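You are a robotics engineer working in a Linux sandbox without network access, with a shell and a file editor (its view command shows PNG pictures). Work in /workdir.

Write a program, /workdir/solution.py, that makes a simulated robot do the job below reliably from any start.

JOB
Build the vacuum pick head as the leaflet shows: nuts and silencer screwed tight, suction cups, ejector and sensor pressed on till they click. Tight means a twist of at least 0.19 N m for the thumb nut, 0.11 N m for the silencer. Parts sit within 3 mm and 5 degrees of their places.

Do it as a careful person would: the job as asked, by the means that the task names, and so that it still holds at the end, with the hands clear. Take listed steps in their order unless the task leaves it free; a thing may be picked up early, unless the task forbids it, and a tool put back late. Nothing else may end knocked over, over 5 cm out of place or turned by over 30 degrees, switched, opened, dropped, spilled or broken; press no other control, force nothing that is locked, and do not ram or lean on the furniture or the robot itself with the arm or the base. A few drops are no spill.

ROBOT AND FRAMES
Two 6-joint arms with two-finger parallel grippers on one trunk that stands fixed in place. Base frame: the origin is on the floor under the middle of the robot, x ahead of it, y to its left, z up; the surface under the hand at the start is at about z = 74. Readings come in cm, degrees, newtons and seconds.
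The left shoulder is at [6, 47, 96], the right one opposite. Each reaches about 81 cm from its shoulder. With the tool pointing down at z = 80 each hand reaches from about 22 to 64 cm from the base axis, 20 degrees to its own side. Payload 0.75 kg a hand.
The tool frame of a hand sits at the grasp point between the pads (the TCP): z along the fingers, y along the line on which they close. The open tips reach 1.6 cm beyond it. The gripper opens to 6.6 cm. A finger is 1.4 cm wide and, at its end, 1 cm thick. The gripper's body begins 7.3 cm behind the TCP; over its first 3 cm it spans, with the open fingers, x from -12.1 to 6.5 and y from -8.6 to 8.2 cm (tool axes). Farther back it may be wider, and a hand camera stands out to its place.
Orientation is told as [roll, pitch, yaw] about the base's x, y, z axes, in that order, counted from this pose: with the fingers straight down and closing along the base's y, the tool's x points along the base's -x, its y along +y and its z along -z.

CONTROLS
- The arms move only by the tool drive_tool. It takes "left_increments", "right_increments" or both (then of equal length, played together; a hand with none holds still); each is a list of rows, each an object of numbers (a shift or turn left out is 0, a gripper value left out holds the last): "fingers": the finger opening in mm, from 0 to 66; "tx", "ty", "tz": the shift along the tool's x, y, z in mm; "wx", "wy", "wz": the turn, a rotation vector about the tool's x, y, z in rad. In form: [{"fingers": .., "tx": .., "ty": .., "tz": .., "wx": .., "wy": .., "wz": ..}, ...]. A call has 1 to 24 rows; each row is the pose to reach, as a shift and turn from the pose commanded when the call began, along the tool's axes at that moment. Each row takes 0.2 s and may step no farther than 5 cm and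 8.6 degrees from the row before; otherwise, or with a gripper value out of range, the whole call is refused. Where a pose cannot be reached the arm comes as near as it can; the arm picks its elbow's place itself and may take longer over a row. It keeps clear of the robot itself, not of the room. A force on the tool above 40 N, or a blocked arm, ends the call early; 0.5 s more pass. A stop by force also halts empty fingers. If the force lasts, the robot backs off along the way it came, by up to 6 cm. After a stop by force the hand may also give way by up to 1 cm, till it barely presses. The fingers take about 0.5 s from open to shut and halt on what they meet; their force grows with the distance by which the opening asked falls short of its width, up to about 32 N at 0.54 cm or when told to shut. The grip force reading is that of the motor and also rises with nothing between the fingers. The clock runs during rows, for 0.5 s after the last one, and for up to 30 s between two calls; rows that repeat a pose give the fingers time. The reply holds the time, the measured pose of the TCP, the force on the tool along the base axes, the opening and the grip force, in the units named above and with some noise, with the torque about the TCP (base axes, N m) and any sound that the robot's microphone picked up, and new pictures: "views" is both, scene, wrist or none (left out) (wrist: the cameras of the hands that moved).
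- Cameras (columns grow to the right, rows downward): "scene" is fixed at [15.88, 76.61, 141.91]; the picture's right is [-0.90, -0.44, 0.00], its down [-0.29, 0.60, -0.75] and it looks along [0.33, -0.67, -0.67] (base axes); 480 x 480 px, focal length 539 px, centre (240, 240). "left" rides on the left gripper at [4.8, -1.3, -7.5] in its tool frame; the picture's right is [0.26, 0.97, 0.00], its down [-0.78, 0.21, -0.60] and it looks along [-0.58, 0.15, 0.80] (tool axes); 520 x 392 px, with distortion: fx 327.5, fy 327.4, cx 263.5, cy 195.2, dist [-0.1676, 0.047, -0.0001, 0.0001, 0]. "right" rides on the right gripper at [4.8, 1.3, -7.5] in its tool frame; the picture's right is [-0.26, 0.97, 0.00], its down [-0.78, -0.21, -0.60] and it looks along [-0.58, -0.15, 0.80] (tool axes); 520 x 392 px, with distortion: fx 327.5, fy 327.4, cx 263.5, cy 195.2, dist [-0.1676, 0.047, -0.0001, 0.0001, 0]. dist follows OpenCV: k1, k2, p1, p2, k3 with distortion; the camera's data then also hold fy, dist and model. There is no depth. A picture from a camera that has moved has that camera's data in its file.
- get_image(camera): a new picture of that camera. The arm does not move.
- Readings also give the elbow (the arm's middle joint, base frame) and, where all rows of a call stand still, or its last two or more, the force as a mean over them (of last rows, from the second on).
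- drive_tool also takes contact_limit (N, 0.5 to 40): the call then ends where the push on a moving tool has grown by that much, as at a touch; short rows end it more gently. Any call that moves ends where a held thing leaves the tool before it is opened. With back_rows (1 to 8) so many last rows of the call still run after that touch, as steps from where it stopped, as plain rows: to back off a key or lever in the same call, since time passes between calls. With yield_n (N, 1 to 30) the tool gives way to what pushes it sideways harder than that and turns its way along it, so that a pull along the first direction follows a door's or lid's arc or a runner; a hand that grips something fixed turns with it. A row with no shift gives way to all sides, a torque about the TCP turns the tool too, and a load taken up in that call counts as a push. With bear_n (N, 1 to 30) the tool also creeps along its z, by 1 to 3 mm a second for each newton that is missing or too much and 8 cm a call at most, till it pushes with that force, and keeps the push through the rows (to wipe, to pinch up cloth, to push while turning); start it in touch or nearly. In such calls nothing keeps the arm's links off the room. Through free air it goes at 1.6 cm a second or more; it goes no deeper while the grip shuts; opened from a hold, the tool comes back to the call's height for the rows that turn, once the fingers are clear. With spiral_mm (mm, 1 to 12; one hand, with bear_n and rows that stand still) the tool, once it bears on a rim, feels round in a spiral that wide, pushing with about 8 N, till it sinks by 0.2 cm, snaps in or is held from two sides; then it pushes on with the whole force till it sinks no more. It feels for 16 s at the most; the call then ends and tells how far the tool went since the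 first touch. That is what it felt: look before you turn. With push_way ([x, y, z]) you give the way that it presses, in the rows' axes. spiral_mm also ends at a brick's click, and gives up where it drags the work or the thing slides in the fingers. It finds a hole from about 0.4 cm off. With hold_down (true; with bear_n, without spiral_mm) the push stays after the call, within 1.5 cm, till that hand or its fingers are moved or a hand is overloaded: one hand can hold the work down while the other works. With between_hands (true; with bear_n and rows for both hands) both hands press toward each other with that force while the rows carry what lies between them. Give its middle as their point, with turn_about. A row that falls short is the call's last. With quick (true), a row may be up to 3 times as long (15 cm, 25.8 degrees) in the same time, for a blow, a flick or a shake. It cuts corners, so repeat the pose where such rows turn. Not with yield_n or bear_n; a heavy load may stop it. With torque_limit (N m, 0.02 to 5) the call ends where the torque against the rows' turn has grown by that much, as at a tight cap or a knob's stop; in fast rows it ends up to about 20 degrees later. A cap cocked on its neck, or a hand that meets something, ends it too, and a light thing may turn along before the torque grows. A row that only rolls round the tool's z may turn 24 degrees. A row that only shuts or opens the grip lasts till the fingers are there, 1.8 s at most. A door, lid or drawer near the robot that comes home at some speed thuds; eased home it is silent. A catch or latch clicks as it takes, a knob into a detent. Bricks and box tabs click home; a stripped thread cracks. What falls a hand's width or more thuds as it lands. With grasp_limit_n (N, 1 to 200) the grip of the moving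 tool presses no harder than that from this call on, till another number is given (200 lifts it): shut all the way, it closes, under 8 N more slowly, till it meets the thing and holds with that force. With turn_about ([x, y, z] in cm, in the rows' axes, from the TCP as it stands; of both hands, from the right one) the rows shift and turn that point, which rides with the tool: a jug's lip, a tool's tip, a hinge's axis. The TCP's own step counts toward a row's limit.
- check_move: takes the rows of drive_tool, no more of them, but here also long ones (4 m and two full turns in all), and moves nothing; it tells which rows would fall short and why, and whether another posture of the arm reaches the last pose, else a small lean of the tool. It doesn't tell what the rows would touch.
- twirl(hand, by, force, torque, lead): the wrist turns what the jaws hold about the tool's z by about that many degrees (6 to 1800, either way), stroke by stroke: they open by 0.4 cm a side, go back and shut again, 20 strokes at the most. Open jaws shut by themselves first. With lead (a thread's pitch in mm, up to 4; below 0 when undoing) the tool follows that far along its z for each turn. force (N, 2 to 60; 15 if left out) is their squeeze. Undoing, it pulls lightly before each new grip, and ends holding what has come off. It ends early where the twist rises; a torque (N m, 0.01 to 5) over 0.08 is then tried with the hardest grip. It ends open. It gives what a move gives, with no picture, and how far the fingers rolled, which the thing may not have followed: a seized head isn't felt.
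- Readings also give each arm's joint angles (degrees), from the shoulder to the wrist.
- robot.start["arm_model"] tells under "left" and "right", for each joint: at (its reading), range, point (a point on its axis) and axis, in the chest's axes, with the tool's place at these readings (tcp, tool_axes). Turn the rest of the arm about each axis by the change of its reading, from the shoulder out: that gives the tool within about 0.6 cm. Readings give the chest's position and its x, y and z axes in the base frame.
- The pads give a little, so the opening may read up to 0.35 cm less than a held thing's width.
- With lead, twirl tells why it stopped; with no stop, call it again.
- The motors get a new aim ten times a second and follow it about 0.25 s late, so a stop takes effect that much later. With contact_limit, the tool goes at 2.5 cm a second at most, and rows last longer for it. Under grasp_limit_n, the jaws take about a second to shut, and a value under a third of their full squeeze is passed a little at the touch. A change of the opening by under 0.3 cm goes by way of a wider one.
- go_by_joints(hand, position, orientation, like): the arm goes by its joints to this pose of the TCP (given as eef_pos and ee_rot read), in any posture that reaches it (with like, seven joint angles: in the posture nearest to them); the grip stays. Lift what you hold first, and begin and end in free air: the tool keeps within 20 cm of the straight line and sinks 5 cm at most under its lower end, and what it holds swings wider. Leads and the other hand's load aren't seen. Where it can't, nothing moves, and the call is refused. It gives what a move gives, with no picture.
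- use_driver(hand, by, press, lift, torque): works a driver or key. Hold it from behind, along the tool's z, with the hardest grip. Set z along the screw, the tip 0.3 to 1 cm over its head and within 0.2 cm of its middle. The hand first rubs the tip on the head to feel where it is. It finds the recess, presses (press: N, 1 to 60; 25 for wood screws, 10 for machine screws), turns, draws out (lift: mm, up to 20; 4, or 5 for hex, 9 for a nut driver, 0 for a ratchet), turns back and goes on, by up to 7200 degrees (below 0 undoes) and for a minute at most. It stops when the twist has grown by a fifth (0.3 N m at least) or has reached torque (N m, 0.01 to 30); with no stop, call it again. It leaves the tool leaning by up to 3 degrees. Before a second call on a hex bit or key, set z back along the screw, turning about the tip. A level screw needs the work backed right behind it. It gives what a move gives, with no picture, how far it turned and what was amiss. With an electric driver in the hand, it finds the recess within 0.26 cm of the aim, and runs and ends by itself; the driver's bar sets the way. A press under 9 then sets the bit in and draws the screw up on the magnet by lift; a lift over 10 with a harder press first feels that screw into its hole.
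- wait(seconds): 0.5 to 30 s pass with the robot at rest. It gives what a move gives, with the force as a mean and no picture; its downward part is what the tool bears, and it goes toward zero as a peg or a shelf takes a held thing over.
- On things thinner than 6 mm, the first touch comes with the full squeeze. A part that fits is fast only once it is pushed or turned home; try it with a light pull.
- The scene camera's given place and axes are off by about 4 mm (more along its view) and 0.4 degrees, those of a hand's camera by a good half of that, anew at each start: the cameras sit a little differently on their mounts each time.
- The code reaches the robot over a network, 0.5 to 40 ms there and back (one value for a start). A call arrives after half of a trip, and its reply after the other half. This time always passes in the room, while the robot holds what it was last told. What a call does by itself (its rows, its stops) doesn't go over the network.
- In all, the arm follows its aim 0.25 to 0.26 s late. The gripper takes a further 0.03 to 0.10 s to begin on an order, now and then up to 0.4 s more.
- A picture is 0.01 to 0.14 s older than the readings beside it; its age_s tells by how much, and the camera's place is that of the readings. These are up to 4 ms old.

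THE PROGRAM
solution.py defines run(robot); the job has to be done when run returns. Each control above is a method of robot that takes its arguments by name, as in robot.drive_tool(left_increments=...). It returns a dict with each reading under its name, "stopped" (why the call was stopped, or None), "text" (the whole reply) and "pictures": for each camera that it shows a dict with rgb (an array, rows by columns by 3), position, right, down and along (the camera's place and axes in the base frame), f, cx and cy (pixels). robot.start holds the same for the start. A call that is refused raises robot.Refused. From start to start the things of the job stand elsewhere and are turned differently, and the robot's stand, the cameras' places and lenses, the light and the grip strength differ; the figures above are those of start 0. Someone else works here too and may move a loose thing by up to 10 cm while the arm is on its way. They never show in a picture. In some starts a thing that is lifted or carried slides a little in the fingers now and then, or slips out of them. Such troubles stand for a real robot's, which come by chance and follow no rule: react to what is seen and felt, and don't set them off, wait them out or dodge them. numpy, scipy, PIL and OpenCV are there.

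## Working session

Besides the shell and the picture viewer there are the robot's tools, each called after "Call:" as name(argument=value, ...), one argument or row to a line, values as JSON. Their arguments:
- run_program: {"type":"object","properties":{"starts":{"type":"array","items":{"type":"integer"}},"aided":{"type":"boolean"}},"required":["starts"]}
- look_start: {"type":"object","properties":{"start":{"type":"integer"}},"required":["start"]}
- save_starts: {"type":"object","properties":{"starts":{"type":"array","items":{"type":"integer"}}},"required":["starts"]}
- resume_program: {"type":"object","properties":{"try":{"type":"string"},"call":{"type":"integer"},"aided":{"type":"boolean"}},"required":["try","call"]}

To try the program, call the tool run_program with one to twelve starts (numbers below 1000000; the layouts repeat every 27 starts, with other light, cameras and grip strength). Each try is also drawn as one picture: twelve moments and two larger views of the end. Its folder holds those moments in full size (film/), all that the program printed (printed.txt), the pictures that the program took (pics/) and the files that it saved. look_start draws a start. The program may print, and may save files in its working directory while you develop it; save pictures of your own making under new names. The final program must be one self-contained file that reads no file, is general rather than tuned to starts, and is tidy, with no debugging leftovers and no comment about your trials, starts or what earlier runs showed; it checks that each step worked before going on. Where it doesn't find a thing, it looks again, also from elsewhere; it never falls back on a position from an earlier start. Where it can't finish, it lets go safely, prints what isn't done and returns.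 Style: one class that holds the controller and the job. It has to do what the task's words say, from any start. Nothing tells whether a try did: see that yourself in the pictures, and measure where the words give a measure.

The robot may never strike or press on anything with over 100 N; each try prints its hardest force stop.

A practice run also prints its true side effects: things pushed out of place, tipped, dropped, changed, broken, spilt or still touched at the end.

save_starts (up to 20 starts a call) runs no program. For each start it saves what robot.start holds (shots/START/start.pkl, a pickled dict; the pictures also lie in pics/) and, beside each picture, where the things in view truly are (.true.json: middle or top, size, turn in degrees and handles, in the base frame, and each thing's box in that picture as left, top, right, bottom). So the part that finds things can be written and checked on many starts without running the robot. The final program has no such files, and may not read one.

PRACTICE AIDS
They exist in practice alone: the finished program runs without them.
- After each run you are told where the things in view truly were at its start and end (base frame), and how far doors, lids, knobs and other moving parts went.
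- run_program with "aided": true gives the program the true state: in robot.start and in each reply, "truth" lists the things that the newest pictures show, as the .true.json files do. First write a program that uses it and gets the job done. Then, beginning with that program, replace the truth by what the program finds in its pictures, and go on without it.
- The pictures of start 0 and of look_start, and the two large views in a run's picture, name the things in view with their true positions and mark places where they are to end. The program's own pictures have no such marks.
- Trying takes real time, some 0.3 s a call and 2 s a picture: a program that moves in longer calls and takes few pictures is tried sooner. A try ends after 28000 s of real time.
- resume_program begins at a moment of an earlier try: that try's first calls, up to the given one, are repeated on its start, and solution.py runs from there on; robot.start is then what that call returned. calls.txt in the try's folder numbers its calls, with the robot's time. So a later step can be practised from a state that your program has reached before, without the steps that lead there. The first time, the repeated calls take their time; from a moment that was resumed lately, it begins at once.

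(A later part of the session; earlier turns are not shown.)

```bash
cd /workdir; cat src/c_scene.py
```

```text
# ---------------------------------------------------------------------------- finding things

MAP_LOW, MAP_HIGH, MAP_STEP = np.array([4.0, -78.0]), np.array([98.0, 78.0]), 0.4
FLAT = firmness((0.05 * DEG, 0.05 * DEG, 4 * DEG), (1.0, 1.0, 0.03))


def map_points():
    axes = [np.arange(low, high, MAP_STEP) for low, high in zip(MAP_LOW, MAP_HIGH)]
    return np.stack(np.meshgrid(*axes, [TABLE], indexing="ij"), -1)[:, :, 0]


def mosaic(shots, z):
    """A map of the level z, each place from the nearest camera, and where it is known."""
    points = map_points()
    rgb, nearest = np.zeros(points.shape, np.float32), np.full(points.shape[:2], np.inf)
    for shot in shots:
        view, known = top_view(shot, MAP_LOW, MAP_HIGH, z, MAP_STEP)
        away = np.where(known, norm(points[..., :2] - shot.camera[:2, 3]), np.inf)
        rgb[away < nearest] = view[away < nearest]
        nearest = np.minimum(nearest, away)
    return rgb, nearest < np.inf


def hues(rgb):
    """Brightness, and how green, how red and how yellow the colours are beside the table's."""
    light = rgb.mean(-1)
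    red, green, blue = np.moveaxis(rgb, -1, 0) / (light + 0.15)
    return light, green - np.maximum(red, blue), red - green, np.minimum(red, green) - blue


def outside(box, x, y):
    """How far places lie outside a box, seen from above."""
    (left, near, _), (right, far, _) = box
    return np.maximum(np.maximum(left - x, x - right), np.maximum(near - y, y - far))


def over(box, points, margin=0.0):
    return outside(box, points[..., 0], points[..., 1]) < -margin


def ringed(distance):
    """A pattern that asks for a feature within a shape, and for its lack round it."""
    return (distance < 0) - 0.7 * ((distance > 0.3) & (distance < 1.8))


def search_map(features, pattern, half, yaws, allowed=True):
    """The flat pose at which a pattern(x, y) best fits maps of features, and its merit up to 1."""
    cells = int(half / MAP_STEP)
    grid = MAP_STEP * np.moveaxis(np.mgrid[-cells:cells + 1, -cells:cells + 1], 0, -1)
    features = np.pad(np.dstack(features).astype(np.float32), ((cells,), (cells,), (0,)))
    best = (-np.inf, None)
    for yaw in yaws:
        weights = np.dstack(pattern(*np.moveaxis(grid @ turn(z=yaw)[:2, :2], -1, 0)))
        weights = (weights / np.abs(weights).sum()).astype(np.float32)
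        merits = np.where(allowed, cv2.matchTemplate(features, weights, cv2.TM_CCORR), -1)
        cell = np.unravel_index(merits.argmax(), merits.shape)
        if merits[cell] > best[0]:
            best = merits[cell], flat_pose(*(MAP_LOW + MAP_STEP * np.array(cell)), yaw)
    return best[1], best[0]


def search_body(shots, centre, radius, yaws, covered=False):
    """The flat pose near centre that best explains the blue and the black, and its merit.

    covered tells that the strip lies on the blue bar.
    """
    rgb, known = mosaic(shots, TABLE + 2.3)
    light = rgb.mean(2)
    tint = (rgb[..., 2] - rgb[..., 0]) / (3 * light + 0.3)
    blue = tint - np.median(np.append(tint[known & (light > 0.7)], 0)) > 0.075
    dark = ~blue & (light < 0.7)

    def pattern(x, y):
        bar = outside(BAR, x, y)
        within = (bar < 0) * np.where(covered & (bar < -0.5), -0.2, 1)
        return [within - 0.3 * (abs(bar - 1.4) < 0.6), 0.4 * (outside(BLOCK, x, y) < 0)]

    return search_map([(2 * blue - 1) * known, (2 * dark - 1) * known], pattern, 16, yaws,
                      norm(map_points()[..., :2] - centre[:2]) < radius)


def view_cost(shot, point):
    """The camera's distance from a point, and much more where it is partly hidden."""
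    return norm(shot.camera[:3, 3] - point) + 200 * (~shown(shot, point + ring_of(2.2))).mean()


def nearest_shots(shots, point, count):
    """The best few views of a point."""
    costs = [view_cost(shot, point) for shot in shots]
    return [shots[i] for i in np.argsort(costs)[:count] if costs[i] <= max(90, min(costs))]


def fullest_shots(shots, points, count):
    """The few shots that show most of a large thing's points."""
    shares = [shown(shot, points).mean() for shot in shots]
    return [shots[i] for i in np.argsort(shares)[::-1][:count] if shares[i] >= 0.5 * max(shares)]


def find_table(shots):
    """The box of the table's top, as far back as the arms have work to do."""
    rgb, known = mosaic(shots, TABLE)
    light = np.ma.array(rgb.mean(2), mask=~known)
    x, y = map_points()[:, 0, 0], map_points()[0, :, 1]
    ahead = np.ma.median(light[:, np.abs(y) < 45], axis=1).filled(0)
    rise = (ahead[2:] - ahead[:-2]) * (x[1:-1] < 34) * (ahead[2:] > 0.7)
    near = x[1:-1][rise.argmax()]
    beside = np.ma.median(light[(x > near + 2) & (x < 80)], axis=0).filled(0) < 0.55
    return ((near, y[beside & (y < -45)].max(initial=-65), 0),
            (79.0, y[beside & (y > 45)].min(initial=65), 0))


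def find_leaflet(shots):
    """The leaflet, by the foot of its cream board; its frame lies at the middle of that foot."""
    rgb, known = mosaic(shots, TABLE)
    light, _, _, yellow = hues(rgb)
    cream = (light > 0.8) & (yellow > 0.035) & (yellow < 0.3)
    foot = ((-21, 0, 0), (21, 9, 0))

    def pattern(x, y):
        return [(y < 2.5) * ringed(outside(foot, x, y)) + 0.2 * (outside(foot, x, y) < 0)]

    pose, merit = search_map([(2 * cream - 1) * known], pattern, 24, np.arange(-125, -54) * DEG,
                             map_points()[..., 0] > 50)
    return Thing(LEAFLET, pose, merit)


def find_stand(shots, kind, table, others):
    """A dark stand of this kind: the likeliest dark patches are tried till its edges fit one."""
    shots = [masked(shot, others) for shot in shots]
    rgb, known = mosaic(shots, TABLE + 0.8)
    known &= over(table, map_points()) & (np.ptp(rgb, axis=2) < 0.2)
    tried, found = np.zeros_like(known), []

    def pattern(x, y):
        return [ringed(np.min([outside(box, x, y) for box in kind.boxes], 0))]

    for level in (0.66, 0.66, 0.8, 0.8, 0.55):
        dark = np.clip((level - rgb.mean(2)) / 0.08, -1, 1) * known
        pose, _ = search_map([dark], pattern, 13, np.arange(-180, 0, 4) * DEG, ~tried)
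        views = nearest_shots(shots, pose[:3, 3], 2)
        for yaw in (0, np.pi):
            fit = fit_thing(views, kind, pose @ turn(z=yaw), FLAT, (12, 8, 5, 3, 2))
            found.append(Thing(kind, fit.pose, fit.share))
        if max(map(merit_of, found)) > 0.8:
            break
        tried = (level == 0.66) & (norm(map_points() - pose[:3, 3]) < 5) & ~tried.any()
    return max(found, key=merit_of)


def find_strip(shots, table, others):
    """The strip: the likeliest pale bars are tried till its edges and holes fit one."""
    rgb, known = mosaic([masked(shot, others) for shot in shots], TABLE + 1.5)
    known &= over(table, map_points())
    light, _, _, yellow = hues(rgb)
    around = cv2.medianBlur(np.uint8(100 * np.where(known, light, 1).clip(0.8, 2.5)), 31) / 100
    pale = np.clip(8 * (light - around - 0.03) + 12 * np.clip(yellow - 0.03, -0.02, 0.05), -1, 1)
    found = []

    def pattern(x, y):
        return [ringed(outside(STRIP_BOX, x, y))]

    while len(found) < 4 and max(map(merit_of, found), default=0) < 0.7:
        pose, _ = search_map([pale * known], pattern, 16, np.arange(0, 180, 2) * DEG)
        views = {id(shot): shot for x in (-9, 0, 9)
                 for shot in nearest_shots(shots, carry(pose, (x, 0, 1)), 2)}
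        found.append(fitted_strip(list(views.values()), pose))
        pale[over(STRIP_BOX, carry(inverse(pose), map_points()))] = -1
    return max(found, key=merit_of)


def fitted_strip(shots, guess):
    """The strip about there: on the table, on its rest, or askew between the two."""
    flat, found = flat_pose(*guess[:2, 3], bearing(guess[:3, 0])), []
    for z, roll in ((0, 0), (1.2, 0), (0.65, 28), (0.65, -28)):
        prior = firmness(((3 if roll else 0.1) * DEG, 3 * DEG, 5 * DEG), (1.0, 1.0, 0.3))
        fit = fit_thing(shots, STRIP, flat @ shift(z=z) @ turn(roll * DEG), prior, (12, 8, 5, 3, 2))
        sunk = TABLE - (fit.pose[2, 3] if not roll else lowest_point(STRIP, fit.pose))
        pose = shift(z=sunk * (sunk > -0.3)) @ fit.pose
        found.append(Thing(STRIP, pose, fit.share - 0.05 * bool(roll)))
    return max(found, key=merit_of)


def lowest_point(kind, pose):
    if kind.profile:
        return carry(pose, rings_of(kind)[0])[:, 2].min()
    return min(carry(pose, corners_of(block(*box)))[:, 2].min() for box in kind.boxes)


def attitudes(kind, spins):
    """The ways a part may stand or lie, upright first, each turned in so many steps."""
    spins = [turn(z=2 * np.pi * i / spins) for i in range(spins)]
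    standing = spins[:1] if kind.profile else spins[:len(spins) // 2]
    rolls = [np.eye(4)] + [turn(z=np.pi / 2)] * (not kind.profile)
    return (standing + [spin @ turn(np.pi) for spin in standing]
            + [spin @ turn(tilt * DEG) @ roll for spin in spins for tilt in kind.lying
               for roll in rolls])


def resting(kind, attitude, place, floor):
    """The pose of a part in this attitude with its middle over the place."""
    pose = shift(*place[:2]) @ attitude @ inverse(kind.solids[0].pose)
    return shift(z=floor - lowest_point(kind, pose)) @ pose


def floors_at(supports, place, margin):
    """The levels that a part may stand on at about this place."""
    floors = [(TABLE, -np.inf)]
    for thing in supports:
        x, y, _ = carry(inverse(thing.pose), place)
        floors += [(thing.pose[2, 3] + box[1][2], outside(box, x, y)) for box in thing.kind.boxes]
    lowest = max(z for z, apart in floors if apart < -margin)
    return [z for z, apart in floors if apart < margin and z >= lowest]


def oddity(part, supports):
    """How much less likely this pose of a part is than standing upright."""
    tilt = angle_between(part.pose[:3, 2], UP) / DEG
    lowest = lowest_point(part.kind, part.pose)
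    afloat = min(abs(lowest - floor) for floor in floors_at(supports, middle_of(part), 0.7))
    askew = min(abs(tilt - usual) for usual in (0, 180) + part.kind.lying)
    return 0.12 * (tilt > 10) + 0.4 * max(afloat - 0.15, 0) + 0.01 * max(askew - 8, 0)


def recognise(shots, kind, sighting, supports):
    """The pose of a part of this kind that best explains what is seen along a line of sight.

    sighting(z) gives the place where that line crosses the level z.
    """
    reach = min(0.9 * shots[0].lens[0] / norm(shots[0].camera[:3, 3] - sighting(TABLE)), 16)
    spot = kind.solids[0].pose[:3, 3] + kind.plug / 2 * UP

    def fitted(guess, reaches):
        standing = abs(guess[2, 2]) > 0.99
        tilt = 0.2 * DEG if standing else 3 * DEG
        prior = firmness((tilt, tilt, 20 * DEG), (1, 1, 0.05 if standing else 0.1))
        fit = fit_thing(shots, kind, guess, about(guess, carry(guess, spot), prior), reaches)
        return Thing(kind, fit.pose, fit.share - oddity(Thing(kind, fit.pose), supports))

    found, usual = [], attitudes(kind, 12)
    between = [turn(z=15 * DEG) @ attitude for attitude in usual if abs(attitude[2, 2]) < 0.99]
    for i, attitude in enumerate(usual + between * (kind is not NUT)):
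        if attitude[2, 2] < 0.99 and max(map(merit_of, found)) > (0.8 if i < len(usual) else 0.62):
            break
        for floor in floors_at(supports, sighting(TABLE + 1.8), 1.5):
            guess = resting(kind, attitude, (0, 0), floor)
            for share in (0, 0.45, 0.9) if abs(attitude[2, 2]) > 0.99 else (0,):
                seen = carry(guess, spot) + share * kind.solids[0].half[2] * UP
                found.append(fitted(shift(*sighting(seen[2]) - seen) @ guess,
                                    (reach, reach * 0.7, reach * 0.4, 3, 2)))
    found += [fitted(part.pose, (reach * 0.6, reach * 0.4, 3, 2))
              for part in sorted(found, key=merit_of)[-3:] if part.merit < 0.85]
    return max(found, key=merit_of)


def blobs_of(mask, scale, least):
    """The middles of the patches that have about a part's size."""
    mask = cv2.morphologyEx(mask.astype(np.uint8), cv2.MORPH_CLOSE, np.ones((5, 5), np.uint8))
    _, _, stats, middles = cv2.connectedComponentsWithStats(mask)
    return [middle for area, middle in zip(stats[1:, cv2.CC_STAT_AREA], middles[1:])
            if least < area / scale[int(middle[1]), int(middle[0])] ** 2 < 30]


def bores_in(shot, light, free):
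    """Pixels that are dark amid an even, lighter ring of a nut's size."""
    soft = cv2.GaussianBlur(light, (0, 0), 1.0)
    darkest = (soft == cv2.erode(soft, np.ones((7, 7), np.uint8))) & free
    darkest &= cv2.morphologyEx(soft, cv2.MORPH_BLACKHAT, np.ones((21, 21), np.uint8)) > 0.08
    pixels = np.argwhere(darkest)[:, ::-1]
    if not len(pixels):
        return []
    rings = on_level(shot, pixels, TABLE + 1.6)[:, None] + ring_of(0.8, 12)
    around = np.sort(sample(light, pixels_of(shot, rings)), 1)
    dimmest, brightest, inside = around[:, 1], around[:, -2], light[darkest]
    return pixels[(inside < 0.85 * dimmest) & (dimmest > 0.6)
                  & (brightest - dimmest < 0.8 * (dimmest - inside))]


def open_ground(shot, known, area):
    """Which pixels show the area and nothing known, and the pixels to a cm there."""
    eye = shot.camera[:3, 3]
    rays = on_level(shot, np.dstack(np.indices(shot.hidden.shape)[::-1]), TABLE + 1) - eye
    within = over(area, eye + rays) | over(area, eye + rays * (1 + 2.5 / rays[..., 2:]))
    scale = shot.lens[0] / norm(rays)
    return within & (scale > 5) & (masked(shot, known, 3).hidden == 0), scale


def telltale_spots(known, area, shot):
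    """Pixels that show the colour or the bore of a part, each with the kinds that it may be."""
    light, green, red, yellow = hues(cv2.GaussianBlur(shot.rgb, (0, 0), 0.8))
    untinted = [thing for thing in known if thing.kind in (BODY, STRIP)]
    free, scale = open_ground(shot, [thing for thing in known if thing not in untinted], area)
    tints = ((green > 0.14, (CUP,)), (red > 0.4, (EJECTOR,)),
             ((yellow > 0.22) & (red < 0.4) & (green < 0.1), (STEM, SENSOR)))
    spots = [(pixel, kinds) for mask, kinds in tints for pixel in blobs_of(mask & free, scale, 0.8)]
    free &= grown(np.any([mask for mask, _ in tints], 0).astype(np.uint8), 4) == 0
    free &= masked(shot, untinted, 3).hidden == 0
    cream = free & (yellow > 0.04) & (light > 0.6)
    spots += [(pixel, (SILENCER,)) for pixel in blobs_of(cream, scale, 1.5)]
    return spots + [(pixel, (NUT,)) for pixel in bores_in(shot, light, free)]


def strange_spots(known, trays, area, kinds, shot):
    """Pixels amid edges that nothing known explains, as places to look for these kinds."""
    posts = [Thing(replace(tray.kind, solids=tray.kind.solids[1:]), tray.pose) for tray in trays]
    free, scale = open_ground(shot, known + posts, area)
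    covered = silhouettes(shot, trays)
    free &= (grown(covered, 5) & grown(1 - covered, 9)) == 0
    slope = np.hypot(*np.gradient(cv2.GaussianBlur(shot.rgb.mean(2), (0, 0), 1.0)))
    return [(pixel, kinds) for pixel in blobs_of(free & (slope > 0.03), scale, 2.0)]


def find_parts(shots, spots_in, supports):
    """The small loose parts at the spots that spots_in(shot) gives, the likeliest first."""
    def awkwardness(spot):
        shot, pixel, kinds = spot
        return NUT in kinds, view_cost(shot, on_level(shot, pixel, TABLE + 1.5))

    parts, spots = [], [(shot, *spot) for shot in shots for spot in spots_in(shot)]
    for shot, pixel, kinds in sorted(spots, key=awkwardness):
        line = np.array([on_level(shot, pixel, TABLE + z) for z in np.arange(0.5, 4.6, 0.5)])
        if room_at([part for part in parts if part.merit > 0.55], line).min() > 0.5:
            others = [view for view in nearest_shots(shots, line[2], 2) if view is not shot]
            sighting = partial(on_level, shot, pixel)
            parts.append(max((recognise([shot] + others[:1], kind, sighting, supports)
                              for kind in kinds), key=merit_of))
    parts.sort(key=merit_of, reverse=True)
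    return [part for i, part in enumerate(parts) if room_at(parts[:i], middle_of(part)) > 0.5]


def count_of(kind, things):
    return sum(thing.kind is kind for thing in things)


def without(items, *unwanted):
    return [item for item in items if item not in unwanted]
```

```bash
cd /workdir; cat src/c_parts.py
```

```text
# ---------------------------------------------------------------------------- shapes

PINCHES = ((0.0, 0.5), (0.0, 0.9), (0.0, 1.25))


@dataclass(frozen=True, eq=False)
class Solid:
    """A box, or a cylinder about its z."""
    pose: np.ndarray
    half: np.ndarray
    is_round: bool = False


@dataclass(frozen=True, eq=False)
class Kind:
    """A sort of thing. Its frame lies at the middle of its underside, z up as it is mounted.

    solids are the room it takes. Its outline is that of a profile of (radius, z) corners turned
    about z, or of boxes, and shows the tint above the height plug. Marks are edges on its top,
    underside and side. A grip is (x, y, z, turn about z, width), and a pinch the (x, z) of the
    tool that is brought to it. symmetry is the number of turns about z that leave it the same,
    and lying holds the tilts at which it rests on its side, in degrees.
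    """
    name: str
    solids: tuple
    profile: tuple = ()
    boxes: tuple = ()
    tint: tuple = (0.0, 0.0, 0.0)
    plug: float = 0.0
    top_marks: tuple = ()
    under_marks: tuple = ()
    side_marks: tuple = ()
    grips: tuple = ()
    pinches: tuple = PINCHES
    symmetry: int = 24
    most_lean: float = 150.0
    lying: tuple = (90,)


@dataclass(eq=False)
class Thing:
    kind: Kind
    pose: np.ndarray
    merit: float = 1.0


@dataclass(frozen=True, eq=False)
class Seat:
    """A part's place on the body, and how far above that it meets the mouth of its seat.

    It has entered once it has sunk by depth, if it has a narrow mouth to find. It is made fast by
    a push of up to click newtons, or else by so many turns and a twist.
    """
    kind: Kind
    pose: np.ndarray
    travel: float
    depth: float = 0.35
    click: float = 0.0
    twist: float = 0.0
    turns: float = 0.0


def block(low, high):
    return Solid(shift(*np.add(low, high) / 2), np.subtract(high, low) / 2)


def post(x, y, radius, top):
    return Solid(shift(x, y, top / 2), np.array([radius, radius, top / 2]), True)


def turned(name, profile, grip, width, **more):
    radius, height = np.max(profile, 0)
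    return Kind(name, (post(0, 0, radius, height),), profile, grips=((0, 0, grip, 0, width),),
                **more)


def hole(x, y, z, radius, count=20):
    return circle_edge((x, y, z), radius, -BRIGHTER, count)


def rim(z, radius):
    return circle_edge((0, 0, z), radius, ANY_STEP)


PLATE = ((-14.5, -5.65, 0.0), (14.5, 5.65, 0.6))
BAR = ((-14.0, -4.6, 0.6), (14.0, -1.0, 2.6))
BLOCK = ((-7.5, 1.6, 0.6), (7.5, 5.0, 2.45))
BAR_Y, BLOCK_Y, WASHER_TOP, STUD_TOP = -2.8, 3.3, 2.93, 4.8
PORT_XS, STUD_XS = (-7.5, -2.5, 2.5, 7.5), (-12.4, 12.4)
EJECTOR_X, SENSOR_X = -5.5, 5.5
HOUSING = ((-1.35, -1.05, 0.97), (1.35, 1.05, 3.26))
STRIP_BOX = ((-13.7, -1.4, 0.0), (13.7, 1.4, 0.8))
STEM_TRAY = ((-9.8, -5.5, 0.0), (9.8, 5.5, 0.6))
FITTING_TRAY = ((-8.5, -5.5, 0.0), (8.5, 5.5, 0.6))
REST_BOXES = (((-4.4, -2.0, 0.0), (4.4, 2.0, 0.3)), ((-5.6, -2.8, 0.0), (-4.4, 2.8, 1.2)),
              ((4.4, -2.8, 0.0), (5.6, 2.8, 1.2)))

BODY = Kind("body", (block(*PLATE), block(*BAR), block(*BLOCK),
                     *(post(x, BAR_Y, 0.35, STUD_TOP) for x in STUD_XS)),
            boxes=(PLATE, BAR, BLOCK), symmetry=1, most_lean=45, lying=(),
            grips=tuple((x, BAR_Y, 1.8, face, 3.6) for x in range(-10, 11, 5) for face in (0, 180)))
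BODY_BUT_BAR = replace(BODY, solids=BODY.solids[:1] + BODY.solids[2:])
BODY_BUT_STUDS = replace(BODY, solids=BODY.solids[:3])
STUD = turned("stud", ((0.3, 0), (0.3, 4.65), (0.2, STUD_TOP)), 0, 0)
STEM = turned("stem", ((0.55, 0), (0.55, 1.2), (0.95, 1.2), (0.95, 1.45), (0.6, 1.45), (0.6, 4.25),
                       (0.3, 4.65), (0.28, 5.0), (0.12, 5.2)), 3.2, 1.2, tint=(0.55, 0.25, -0.8),
              pinches=PINCHES + ((0.45, 1.25),), lying=(97,), most_lean=105)
CUP = turned("cup", ((0.78, 0), (0.78, 0.65), (1.12, 0.97), (0.88, 1.24), (1.19, 1.85),
                     (1.19, 1.9)), 1.4, 2.3, tint=(-0.65, 0.75, -0.1),
             under_marks=(hole(0, 0, 0, 0.3), rim(0, 0.75)), lying=(88, 70))
NUT = turned("nut", ((0.6, 0), (0.6, 0.4), (1.27, 0.4), (1.27, 1.5)), 0.95, 2.5,
             top_marks=(hole(0, 0, 1.5, 0.32, 30),),
             under_marks=(hole(0, 0, 0, 0.32, 30), rim(0, 0.6)), lying=(90, 40))
SILENCER = turned("silencer", ((0.45, 0), (0.45, 0.7), (1.08, 0.7), (1.08, 1.2), (1.25, 1.25),
                               (1.25, 4.25), (1.05, 4.5)), 3.0, 2.5, plug=1.2,
                  top_marks=(rim(4.5, 1.05),), under_marks=(rim(0, 0.45), rim(0.7, 1.08)),
                  side_marks=(circle_edge((0, 0, 1.22), 1.22, (0.7, 0.55, 0.35), 60),))
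EJECTOR = turned("ejector", ((0.45, 0), (0.55, 0.25), (0.55, 1.35), (0.95, 1.35), (0.94, 3.0),
                             (0.8, 3.2)), 2.4, 1.9, tint=(0.8, -0.25, -0.55), plug=1.35,
                 under_marks=(hole(0, 0, 0, 0.45),))
SENSOR = Kind("sensor", (block((-1.4, -1.1, 0), (1.4, 1.1, 3.3)),),
              boxes=(HOUSING, ((-0.58, -0.39, 0), (0.58, 0.39, 0.97))), tint=(0.5, 0.3, -0.8),
              plug=0.97, top_marks=tuple(rectangle_edges((-1.05, -0.78), (1.05, 0.78), 3.3,
                                                         -BRIGHTER, 0.15)),
              grips=((0, 0, 2.3, 0, 2.2), (0, 0, 2.3, 90, 2.8)), symmetry=2)
STRIP = Kind("strip", (block(*STRIP_BOX),), boxes=(STRIP_BOX,),
             top_marks=tuple(hole(x, 0, 0.8, 0.7 if x in PORT_XS else 0.37, 16)
                             for x in PORT_XS + STUD_XS),
             grips=tuple((x, 0, 0.5, 0, 2.8) for x in (0, -2, 2, -4.5, 4.5)), symmetry=2,
             most_lean=45, lying=())
STEM_STAND = Kind("stem stand", (block(*STEM_TRAY), *(post(x, 3, 1.05, 1.9) for x in PORT_XS),
                                 *(post(x, -3, 0.3, 1.4) for x in PORT_XS)),
                  boxes=(STEM_TRAY,), tint=-BRIGHTER,
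                  top_marks=tuple(hole(x, 3, 1.9, 0.62) for x in PORT_XS))
FITTING_STAND = Kind("fitting stand", (block(*FITTING_TRAY), post(-5.7, 3, 1.05, 2.1),
                                       post(0, 3, 0.95, 1.6), block((4.4, 1.9, 0), (7, 4.1, 1.7)),
                                       *(post(x, -3, 0.3, 1.4) for x in (-2.9, 2.9))),
                     boxes=(FITTING_TRAY,), tint=-BRIGHTER,
                     top_marks=(hole(-5.7, 3, 2.1, 0.65), hole(0, 3, 1.5, 0.5),
                                hole(5.7, 3, 1.6, 0.6)))
STRIP_REST = Kind("strip rest", tuple(block(*box) for box in REST_BOXES), boxes=REST_BOXES,
                  tint=-BRIGHTER)
STANDS = (STEM_STAND, FITTING_STAND, STRIP_REST)
BOARD = turn(-28 * DEG) @ shift(0, 4, 15)
LEAFLET = Kind("leaflet", (Solid(BOARD, np.array([21.3, 4.0, 15.3])),))
TRAYS = (STEM_STAND, FITTING_STAND)
PEDESTAL = Thing(Kind("pedestal", (block((-20, -36, -10), (18, 36, 11.5)),)), shift(z=TABLE))
CLEARING = Kind("clearing", (post(0, 0, 16, 5),))
# All the room that parts and leaflet may take, kept clear till the table has been looked over.
UNSEEN = Kind("unseen", (block((-50, -70, 0), (30, 70, 9)),
                         Solid(BOARD, np.array([70, 4.0, 15.3]))))

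SEATS = (*(Seat(STEM, shift(x, BAR_Y, 1.4), 1.2) for x in PORT_XS),
         Seat(STRIP, shift(0, BAR_Y, WASHER_TOP), 3.67, 0.0),
         *(Seat(NUT, shift(x, BAR_Y, 3.73), 1.07, 0.26, twist=0.19, turns=6) for x in STUD_XS),
         Seat(SILENCER, shift(0, BLOCK_Y, 1.75), 0.7, 0.22, twist=0.11, turns=3),
         Seat(EJECTOR, shift(EJECTOR_X, BLOCK_Y, 1.1), 1.35, click=21),
         Seat(SENSOR, shift(SENSOR_X, BLOCK_Y, 1.55), 0.9, 0.3, click=21),
         *(Seat(CUP, shift(x, BAR_Y, 6.05), 0.55, 0.25, click=12) for x in PORT_XS))


def corners_of(solid):
    count = 12 if solid.is_round else 4
    angles = (np.arange(count) + 0.5) * 2 * np.pi / count
    ring = np.c_[np.cos(angles), np.sin(angles)] / np.cos(np.pi / count)
    return carry(solid.pose, np.array([(x, y, z) for x, y in ring for z in (-1, 1)]) * solid.half)


def merit_of(thing):
    return thing.merit


def middle_of(thing):
    return (thing.pose @ thing.kind.solids[0].pose)[:3, 3]


def points_of(thing):
    """Points along the edges of a thing's main solid."""
    corners = carry(thing.pose, corners_of(thing.kind.solids[0]))
    count = 96 // len(corners) - 3
    return np.linspace(corners, np.roll(corners, 2, 0), count, endpoint=False).reshape(-1, 3)


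def distance_to(solid, local):
    """How far points, given in a solid's own axes, lie outside it."""
    if solid.is_round:
        beyond = np.c_[norm(local[:, :2]), np.abs(local[:, 2])] - solid.half[1:]
    else:
        beyond = np.abs(local) - solid.half
    return norm(np.maximum(beyond, 0)) + np.minimum(beyond.max(-1), 0)


def room_at(things, points, most=8.0):
    """How far each point is from the nearest of the things, as far as most."""
    flat = np.reshape(points, (-1, 3))
    room = np.full(len(flat), most)
    low, high = flat.min(0, initial=1e3), flat.max(0, initial=-1e3)
    for thing in things:
        for solid in thing.kind.solids:
            pose = thing.pose @ solid.pose
            middle, extent = pose[:3, 3], np.abs(pose[:3, :3]) @ solid.half + most
            if (middle + extent > low).all() and (middle - extent < high).all():
                near = np.flatnonzero(flat[:, 2] < middle[2] + extent[2])
                near = near[(np.abs(flat[near, :2] - middle[:2]) < extent[:2]).all(1)]
                apart = distance_to(solid, carry(inverse(pose), flat[near]))
                room[near] = np.minimum(room[near], apart)
    return room.reshape(np.shape(points)[:-1])


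def silhouettes(shot, things):
    mask = np.zeros_like(shot.hidden)
    for thing in things:
        for solid in thing.kind.solids:
            corners = carry(inverse(shot.camera) @ thing.pose, corners_of(solid))
            if not solid.is_round:
                corners = np.linspace(corners[:, None], corners[None], 7).reshape(-1, 3)
            ahead = corners[corners[:, 2] > 0.5 * norm(corners[:, :2])]
            if len(ahead) > 2:
                paint_hull(mask, project(shot.lens, ahead))
    return mask


def masked(shot, things, margin=1):
    """The shot with these things hidden too."""
    return replace(shot, hidden=shot.hidden | grown(silhouettes(shot, things), margin))


# ---------------------------------------------------------------------------- edges of shapes

def eye_of(shot, pose):
    return (inverse(pose) @ shot.camera)[:3, 3]


def behind_box(eye, points, box):
    """Which points the box hides from the eye."""
    rays = eye - points + 1e-9
    a, b = (np.add(box[0], 0.04) - points) / rays, (np.add(box[1], -0.04) - points) / rays
    leave = np.maximum(a, b).min(1)
    return (np.minimum(a, b).max(1) < leave) & (leave > 0)


@lru_cache
def rings_of(kind):
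    return joined([circle_edge((0, 0, z), radius, kind.tint, int(12 + 30 * radius))
                   for radius, z in kind.profile])


def turned_outline(kind, eye):
    """The outline of a part that is round about its z, as seen from the eye."""
    radii, heights = np.array(kind.profile).T
    edges = [rings_of(kind)]
    for (r0, z0), (r1, z1) in zip(kind.profile, kind.profile[1:]):
        apart = r0 + (r1 - r0) * (eye[2] - z0) / max(z1 - z0, 1e-9)
        if z1 > z0 + 0.2 and abs(apart) < norm(eye[:2]):
            for side in (1, -1):
                spoke = turn(z=bearing(eye) + side * np.arccos(apart / norm(eye[:2])))[:3, 0]
                edges.append(line_edge(r0 * spoke + z0 * UP, r1 * spoke + z1 * UP, kind.tint, 0.15))
    points, tangents, steps = joined(edges)
    sight = unit(eye - points) + 1e-9
    left = unit(np.cross(sight, tangents))
    inward = np.where((left * points)[:, :2].sum(1) < 0, 1, -1)[:, None]
    beside = points - 0.025 * inward * left
    nearest = -(beside * sight)[:, :2].sum(1) / norm(sight[:, :2]) ** 2
    along = np.c_[(heights - beside[:, 2:]) / sight[:, 2:], nearest]
    rays = beside[:, None] + along[..., None] * sight[:, None]
    widths = np.c_[np.tile(radii, (len(rays), 1)), np.interp(rays[:, -1, 2], heights, radii, 0, 0)]
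    return chosen((points, tangents * inward, steps), (norm(rays[..., :2]) > widths).all(1))


def box_outline(box, eye, step):
    """The edges of a box that lie between a face turned to the eye and one turned away."""
    box, edges = np.array(box), []
    spacing = np.clip(np.ptp(box, axis=0).max() / 20, 0.15, 0.5)
    facing = np.array([eye < box[0], eye > box[1]])
    for axis in range(3):
        a, b = (axis + 1) % 3, (axis + 2) % 3
        for i, j in ((0, 0), (0, 1), (1, 0), (1, 1)):
            if facing[i, a] != facing[j, b]:
                ends = box.copy()
                ends[:, a], ends[:, b] = box[i, a], box[j, b]
                inward = np.cross(eye - ends[0], ends[1] - ends[0]) @ (box.mean(0) - ends[0])
                edges.append(line_edge(*ends[::1 if inward > 0 else -1], step, spacing))
    return edges


def edges_of_kind(kind, shot, pose):
    """All that the shot would show of the edges of a thing in this pose."""
    eye = eye_of(shot, pose)
    edges = [turned_outline(kind, eye)] if kind.profile else [hole(0, 0, 0, 0, 0)]
    for box in kind.boxes:
        edges += box_outline(box, eye, kind.tint)
    points, tangents, steps = joined(edges)
    edges = [(points, tangents, steps * (points[:, 2:] >= kind.plug))]
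    for marks, side in ((kind.top_marks, 1), (kind.under_marks, -1)):
        edges += [(points, side * tangents, steps) for points, tangents, steps in marks
                  if side * unit(eye - points[0])[2] > 0.3]
    edges += [chosen(mark, (np.cross(mark[1], UP) * unit(eye - mark[0])).sum(1) > 0.2)
              for mark in kind.side_marks]
    edges = joined(edges)
    for box in kind.boxes:
        edges = chosen(edges, ~behind_box(eye, edges[0], box))
    return edges


@lru_cache
def body_edge_sets():
    """The edges along the top and the foot of bar and block, and those of the holes."""
    tops = (rectangle_edges(*BAR, BAR[1][2], BLUER)
            + rectangle_edges(*BLOCK, BLOCK[1][2], -BRIGHTER))
    feet = (rectangle_edges(*BAR, BAR[0][2], BLUER)
            + rectangle_edges(*BLOCK, BLOCK[0][2], -BRIGHTER))
    holes = [hole(x, BAR_Y, BAR[1][2], 0.63) for x in PORT_XS]
    holes += [circle_edge((x, BAR_Y, WASHER_TOP), 0.8, ANY_STEP) for x in STUD_XS]
    holes += [hole(EJECTOR_X, BLOCK_Y, BLOCK[1][2], 0.65), hole(0, BLOCK_Y, BLOCK[1][2], 0.515)]
    return joined(tops), joined(feet), joined(holes)


def body_edges(shot, pose, details=True):
    """The body's outline in a shot; with details also its inner edges and holes."""
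    eye = eye_of(shot, pose)
    tops, feet, holes = body_edge_sets()
    facing = (np.cross(tops[1], UP) * (eye - tops[0])).sum(1) > 0
    sets = [chosen(tops, ~facing), chosen(feet, facing)]
    if details:
        sets += [holes, chosen((tops[0], tops[1], 0 * tops[2]), facing)]
    edges = joined(sets)
    return chosen(edges, ~behind_box(eye, edges[0], BAR) & ~behind_box(eye, edges[0], BLOCK))


def edges_among(things, kind, shot, pose):
    """The edges of a thing that the things round it do not hide."""
    if kind is BODY_BUT_STUDS:
        edges = joined([body_edges(shot, pose), *rectangle_edges(*PLATE, PLATE[1][2], ANY_STEP, 1)])
    else:
        edges = edges_of_kind(kind, shot, pose)
    edges = chosen(edges, shown(shot, carry(pose, edges[0])))
    points = carry(pose, edges[0])[:, None]
    rays = points + unit(shot.camera[:3, 3] - points) * np.arange(0.2, 9, 0.4)[:, None]
    return chosen(edges, room_at(things, rays, 0.1).min(1, initial=1) > 0.03)


def assembly_edges(seats, shot, pose):
    """The edges that the body shows with these seats filled."""
    pieces = [(BODY_BUT_STUDS, np.eye(4))] + [(STUD, shift(x, BAR_Y)) for x in STUD_XS]
    pieces += [(seat.kind, seat.pose) for seat in seats]
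    things, sets = [Thing(kind, pose @ place) for kind, place in pieces], []
    for thing, (kind, place) in zip(things, pieces):
        others = [other for other in things if other is not thing or kind is BODY_BUT_STUDS]
        points, tangents, steps = edges_among(others, kind, shot, thing.pose)
        sets.append(chosen((carry(place, points), tangents @ place[:3, :3].T, steps),
                           slice(None, None, 2 if kind.profile else 1)))
    return joined(sets)


def about(pose, point, information):
    """Information given in base axes about a point, in the axes of a pose."""
    to_point = adjoint(shift(*-np.asarray(point)) @ pose)
    return to_point.T @ information @ to_point


def fit_thing(shots, kind, guess, prior, reaches, edges_of=edges_of_kind):
    """Fits a thing to the shots; the spin of a round part cannot be seen and is left alone."""
    no_spin = np.diag([0, 0, 1e8 * bool(kind.profile), 0, 0, 0])
    return fit_model(shots, partial(edges_of, kind), guess, prior + no_spin, reaches)


# ---------------------------------------------------------------------------- the gripper

FINGER_OUTLINE = (((1.539, 1.779, -2.0), (0.812, 0.213, 1.627)),
                  ((0.526, -0.007, 1.627), (-0.158, -0.013, 1.62)),
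                  ((-0.158, -0.013, 1.62), (-2.206, 0.559, -4.0)))
FINGER_BLADE = np.array([(0.82, 0, 1.63), (0.82, 0.21, 1.63), (-0.16, 0, 1.63),
                         (-0.16, 0.2, 1.63), (1.95, 2.65, -4.0), (2.2, 0.2, -4.3),
                         (-3.2, 0.8, -6.7), (-3.2, 2.6, -6.7), (1.0, 2.6, -6.7)])
FINGER_KNUCKLE = np.array([(1.65 + 1.15 * np.cos(a), y, -4.9 + 1.15 * np.sin(a))
                           for a in np.arange(12) * np.pi / 6 for y in (0.45, 2.7)]
                          + [(x, y, -7.0) for x in (0.0, 2.2) for y in (0.6, 2.7)])
# Rows of z, lowest x, highest x and thickness.
FINGER_SECTIONS = np.array([(-7.3, -3.2, 2.4, 2.7), (-5.8, -2.9, 2.8, 2.7), (-4.5, -2.4, 2.8, 2.7),
                            (-3.2, -1.9, 1.9, 2.3), (-2.0, -1.5, 1.6, 1.8), (-1.0, -1.1, 1.35, 1.4),
                            (-0.2, -0.8, 1.2, 1.1), (0.5, -0.55, 1.05, 0.85),
                            (1.1, -0.35, 0.95, 0.65), (1.62, -0.2, 0.85, 0.5)])
# Rows of x, y, z and radius: rail, camera, counterweight and wrist.
PALM_BALLS = np.array([(x, y, -8.7, 1.5) for x in (-1.0, 1.0) for y in np.linspace(-7.2, 7.2, 9)]
                      + [(5.3, y, -8.3, 1.4) for y in (-1.3, 0.0, 1.3)]
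                      + [(x, y, -11.7, 2.3) for x in (-10.0, -7.0, -4.0) for y in (-0.8, 0.8)]
                      + [(-1.0, 0.0, z, 4.3) for z in (-13.0, -17.0, -21.0)])


def on_finger(points, gap, side):
    return np.add(points, (0, gap / 2, 0)) * (1, side, 1)


def finger_edges(shot, _):
    return joined([line_edge(*on_finger(ends, shot.gap, side)[::side], -BRIGHTER, 0.2)
                   for side in (1, -1) for ends in FINGER_OUTLINE])


def finger_mask(lens, shape, mount, gap, margin):
    mask = np.zeros(shape, np.uint8)
    for side in (1, -1):
        for piece in (FINGER_BLADE, FINGER_KNUCKLE):
            corners = carry(inverse(mount), on_finger(piece, gap, side))
            between = np.linspace(corners[:, None], corners[None], 5).reshape(-1, 3)
            paint_hull(mask, project(lens, between))
    return grown(mask, margin)


def edges_past_fingers(kind, shot, pose):
    """The edges of a part between the fingers that these do not hide, all in the tool's axes."""
    edges = edges_of_kind(kind, shot, pose)
    points = carry(pose, edges[0])
    x, y, z = np.linspace(points, shot.camera[:3, 3], 40)[1:30].T
    low, high, thick = (np.interp(z, FINGER_SECTIONS[:, 0], column)
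                        for column in FINGER_SECTIONS.T[1:])
    depth = np.abs(y) - shot.gap / 2
    inside = (z < 1.7) & (x > low) & (x < high + 0.05) & (depth > -0.03) & (depth < thick)
    return chosen(edges, ~inside.any(1))


def finger_points(narrow, wide):
    """Points round the room that the fingers take between these two openings."""
    return np.array([(x, side * y, z) for z, low, high, thick in FINGER_SECTIONS
                     for x in np.linspace(low, high, 2 + int((high - low) / 1.1))
                     for y in (narrow / 2, (narrow + wide) / 4 + thick / 2, wide / 2 + thick)
                     for side in (1, -1)])


def gripper_room(tools, narrow, wide, things, most, load=()):
    """For each tool pose, how far the gripper and its load's points stay off things and table."""
    fingers = np.vstack([finger_points(narrow, wide), np.reshape(load, (-1, 3))])
    fingers, balls = carry_all(tools, fingers), carry_all(tools, PALM_BALLS[:, :3])
    fingers = np.minimum(room_at(things, fingers, most), fingers[..., 2] - TABLE + 0.2)
    balls = np.minimum(room_at(things, balls, most + 5), balls[..., 2] - TABLE)
    return np.minimum(fingers.min(-1), (balls - PALM_BALLS[:, 3] - 0.5).min(-1))


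# ---------------------------------------------------------------------------- grasps

OPENING = 1.3


def spins_of(kind):
    return np.array([turn(z=2 * np.pi * i / kind.symmetry) for i in range(kind.symmetry)])


@lru_cache
def grasps_of(kind):
    """Tool poses in a part's frame, indexed [grasp, spin], with each grasp's width and cost.

    A grasp leans the tool about the line on which the fingers close, and has the part more or
    less deep between them. Spins that leave the part the same leave the grasp the same. At a
    pinch, a part that lies may be taken by its two ends.
    """
    grips = [(flat_pose(x, y, face * DEG, z), width, lean, 0.003 * abs(lean) + 0.02 * x ** 2)
             for x, y, z, face, width in kind.grips
             for lean in np.arange(-kind.most_lean, kind.most_lean + 1, 7.5)]
    if kind.lying:
        endwise = kind.solids[0].pose @ turn(-kind.lying[0] * DEG)
        grips += [(endwise, 2 * kind.solids[0].half[2], lean, 8.0)
                  for lean in (range(-45, 46, 15) if kind.profile else range(0, 180, 10))]
    grasps = [(spins_of(kind) @ grip @ turn(y=-lean * DEG) @ TOOL_DOWN @ shift(-x, 0, -z), width,
               cost + 0.6 * (x + z)) for grip, width, lean, cost in grips for x, z in kind.pinches]
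    return tuple(map(np.array, zip(*grasps)))


def seated(kind, held):
    """A part's pose in the tool's axes, once the flat pads have centred and aligned it."""
    closing = held[1, :3]
    endwise = abs(closing[2]) > 0.7
    across = closing * (np.eye(3)[np.abs(closing).argmax()] if endwise or not kind.profile
                        else (1, 1, 0))
    grip = kind.solids[0].pose[:3, 3] if endwise else kind.grips[0][:3]
    pose = held @ swing(across, closing)
    return shift(*carry(held, grip) * (1, 0, 1) - carry(pose, grip)) @ pose


def is_askew(part):
    """Whether this is the strip, with one long edge higher than the other."""
    return part.kind is STRIP and abs(part.pose[2, 1]) > 0.15


def level(part):
    """The pose that a part is grasped by: its own, or for a strip askew that of one lying flat."""
    if is_askew(part):
        return flat_pose(*middle_of(part)[:2], bearing(part.pose[:3, 0]))
    return part.pose
```

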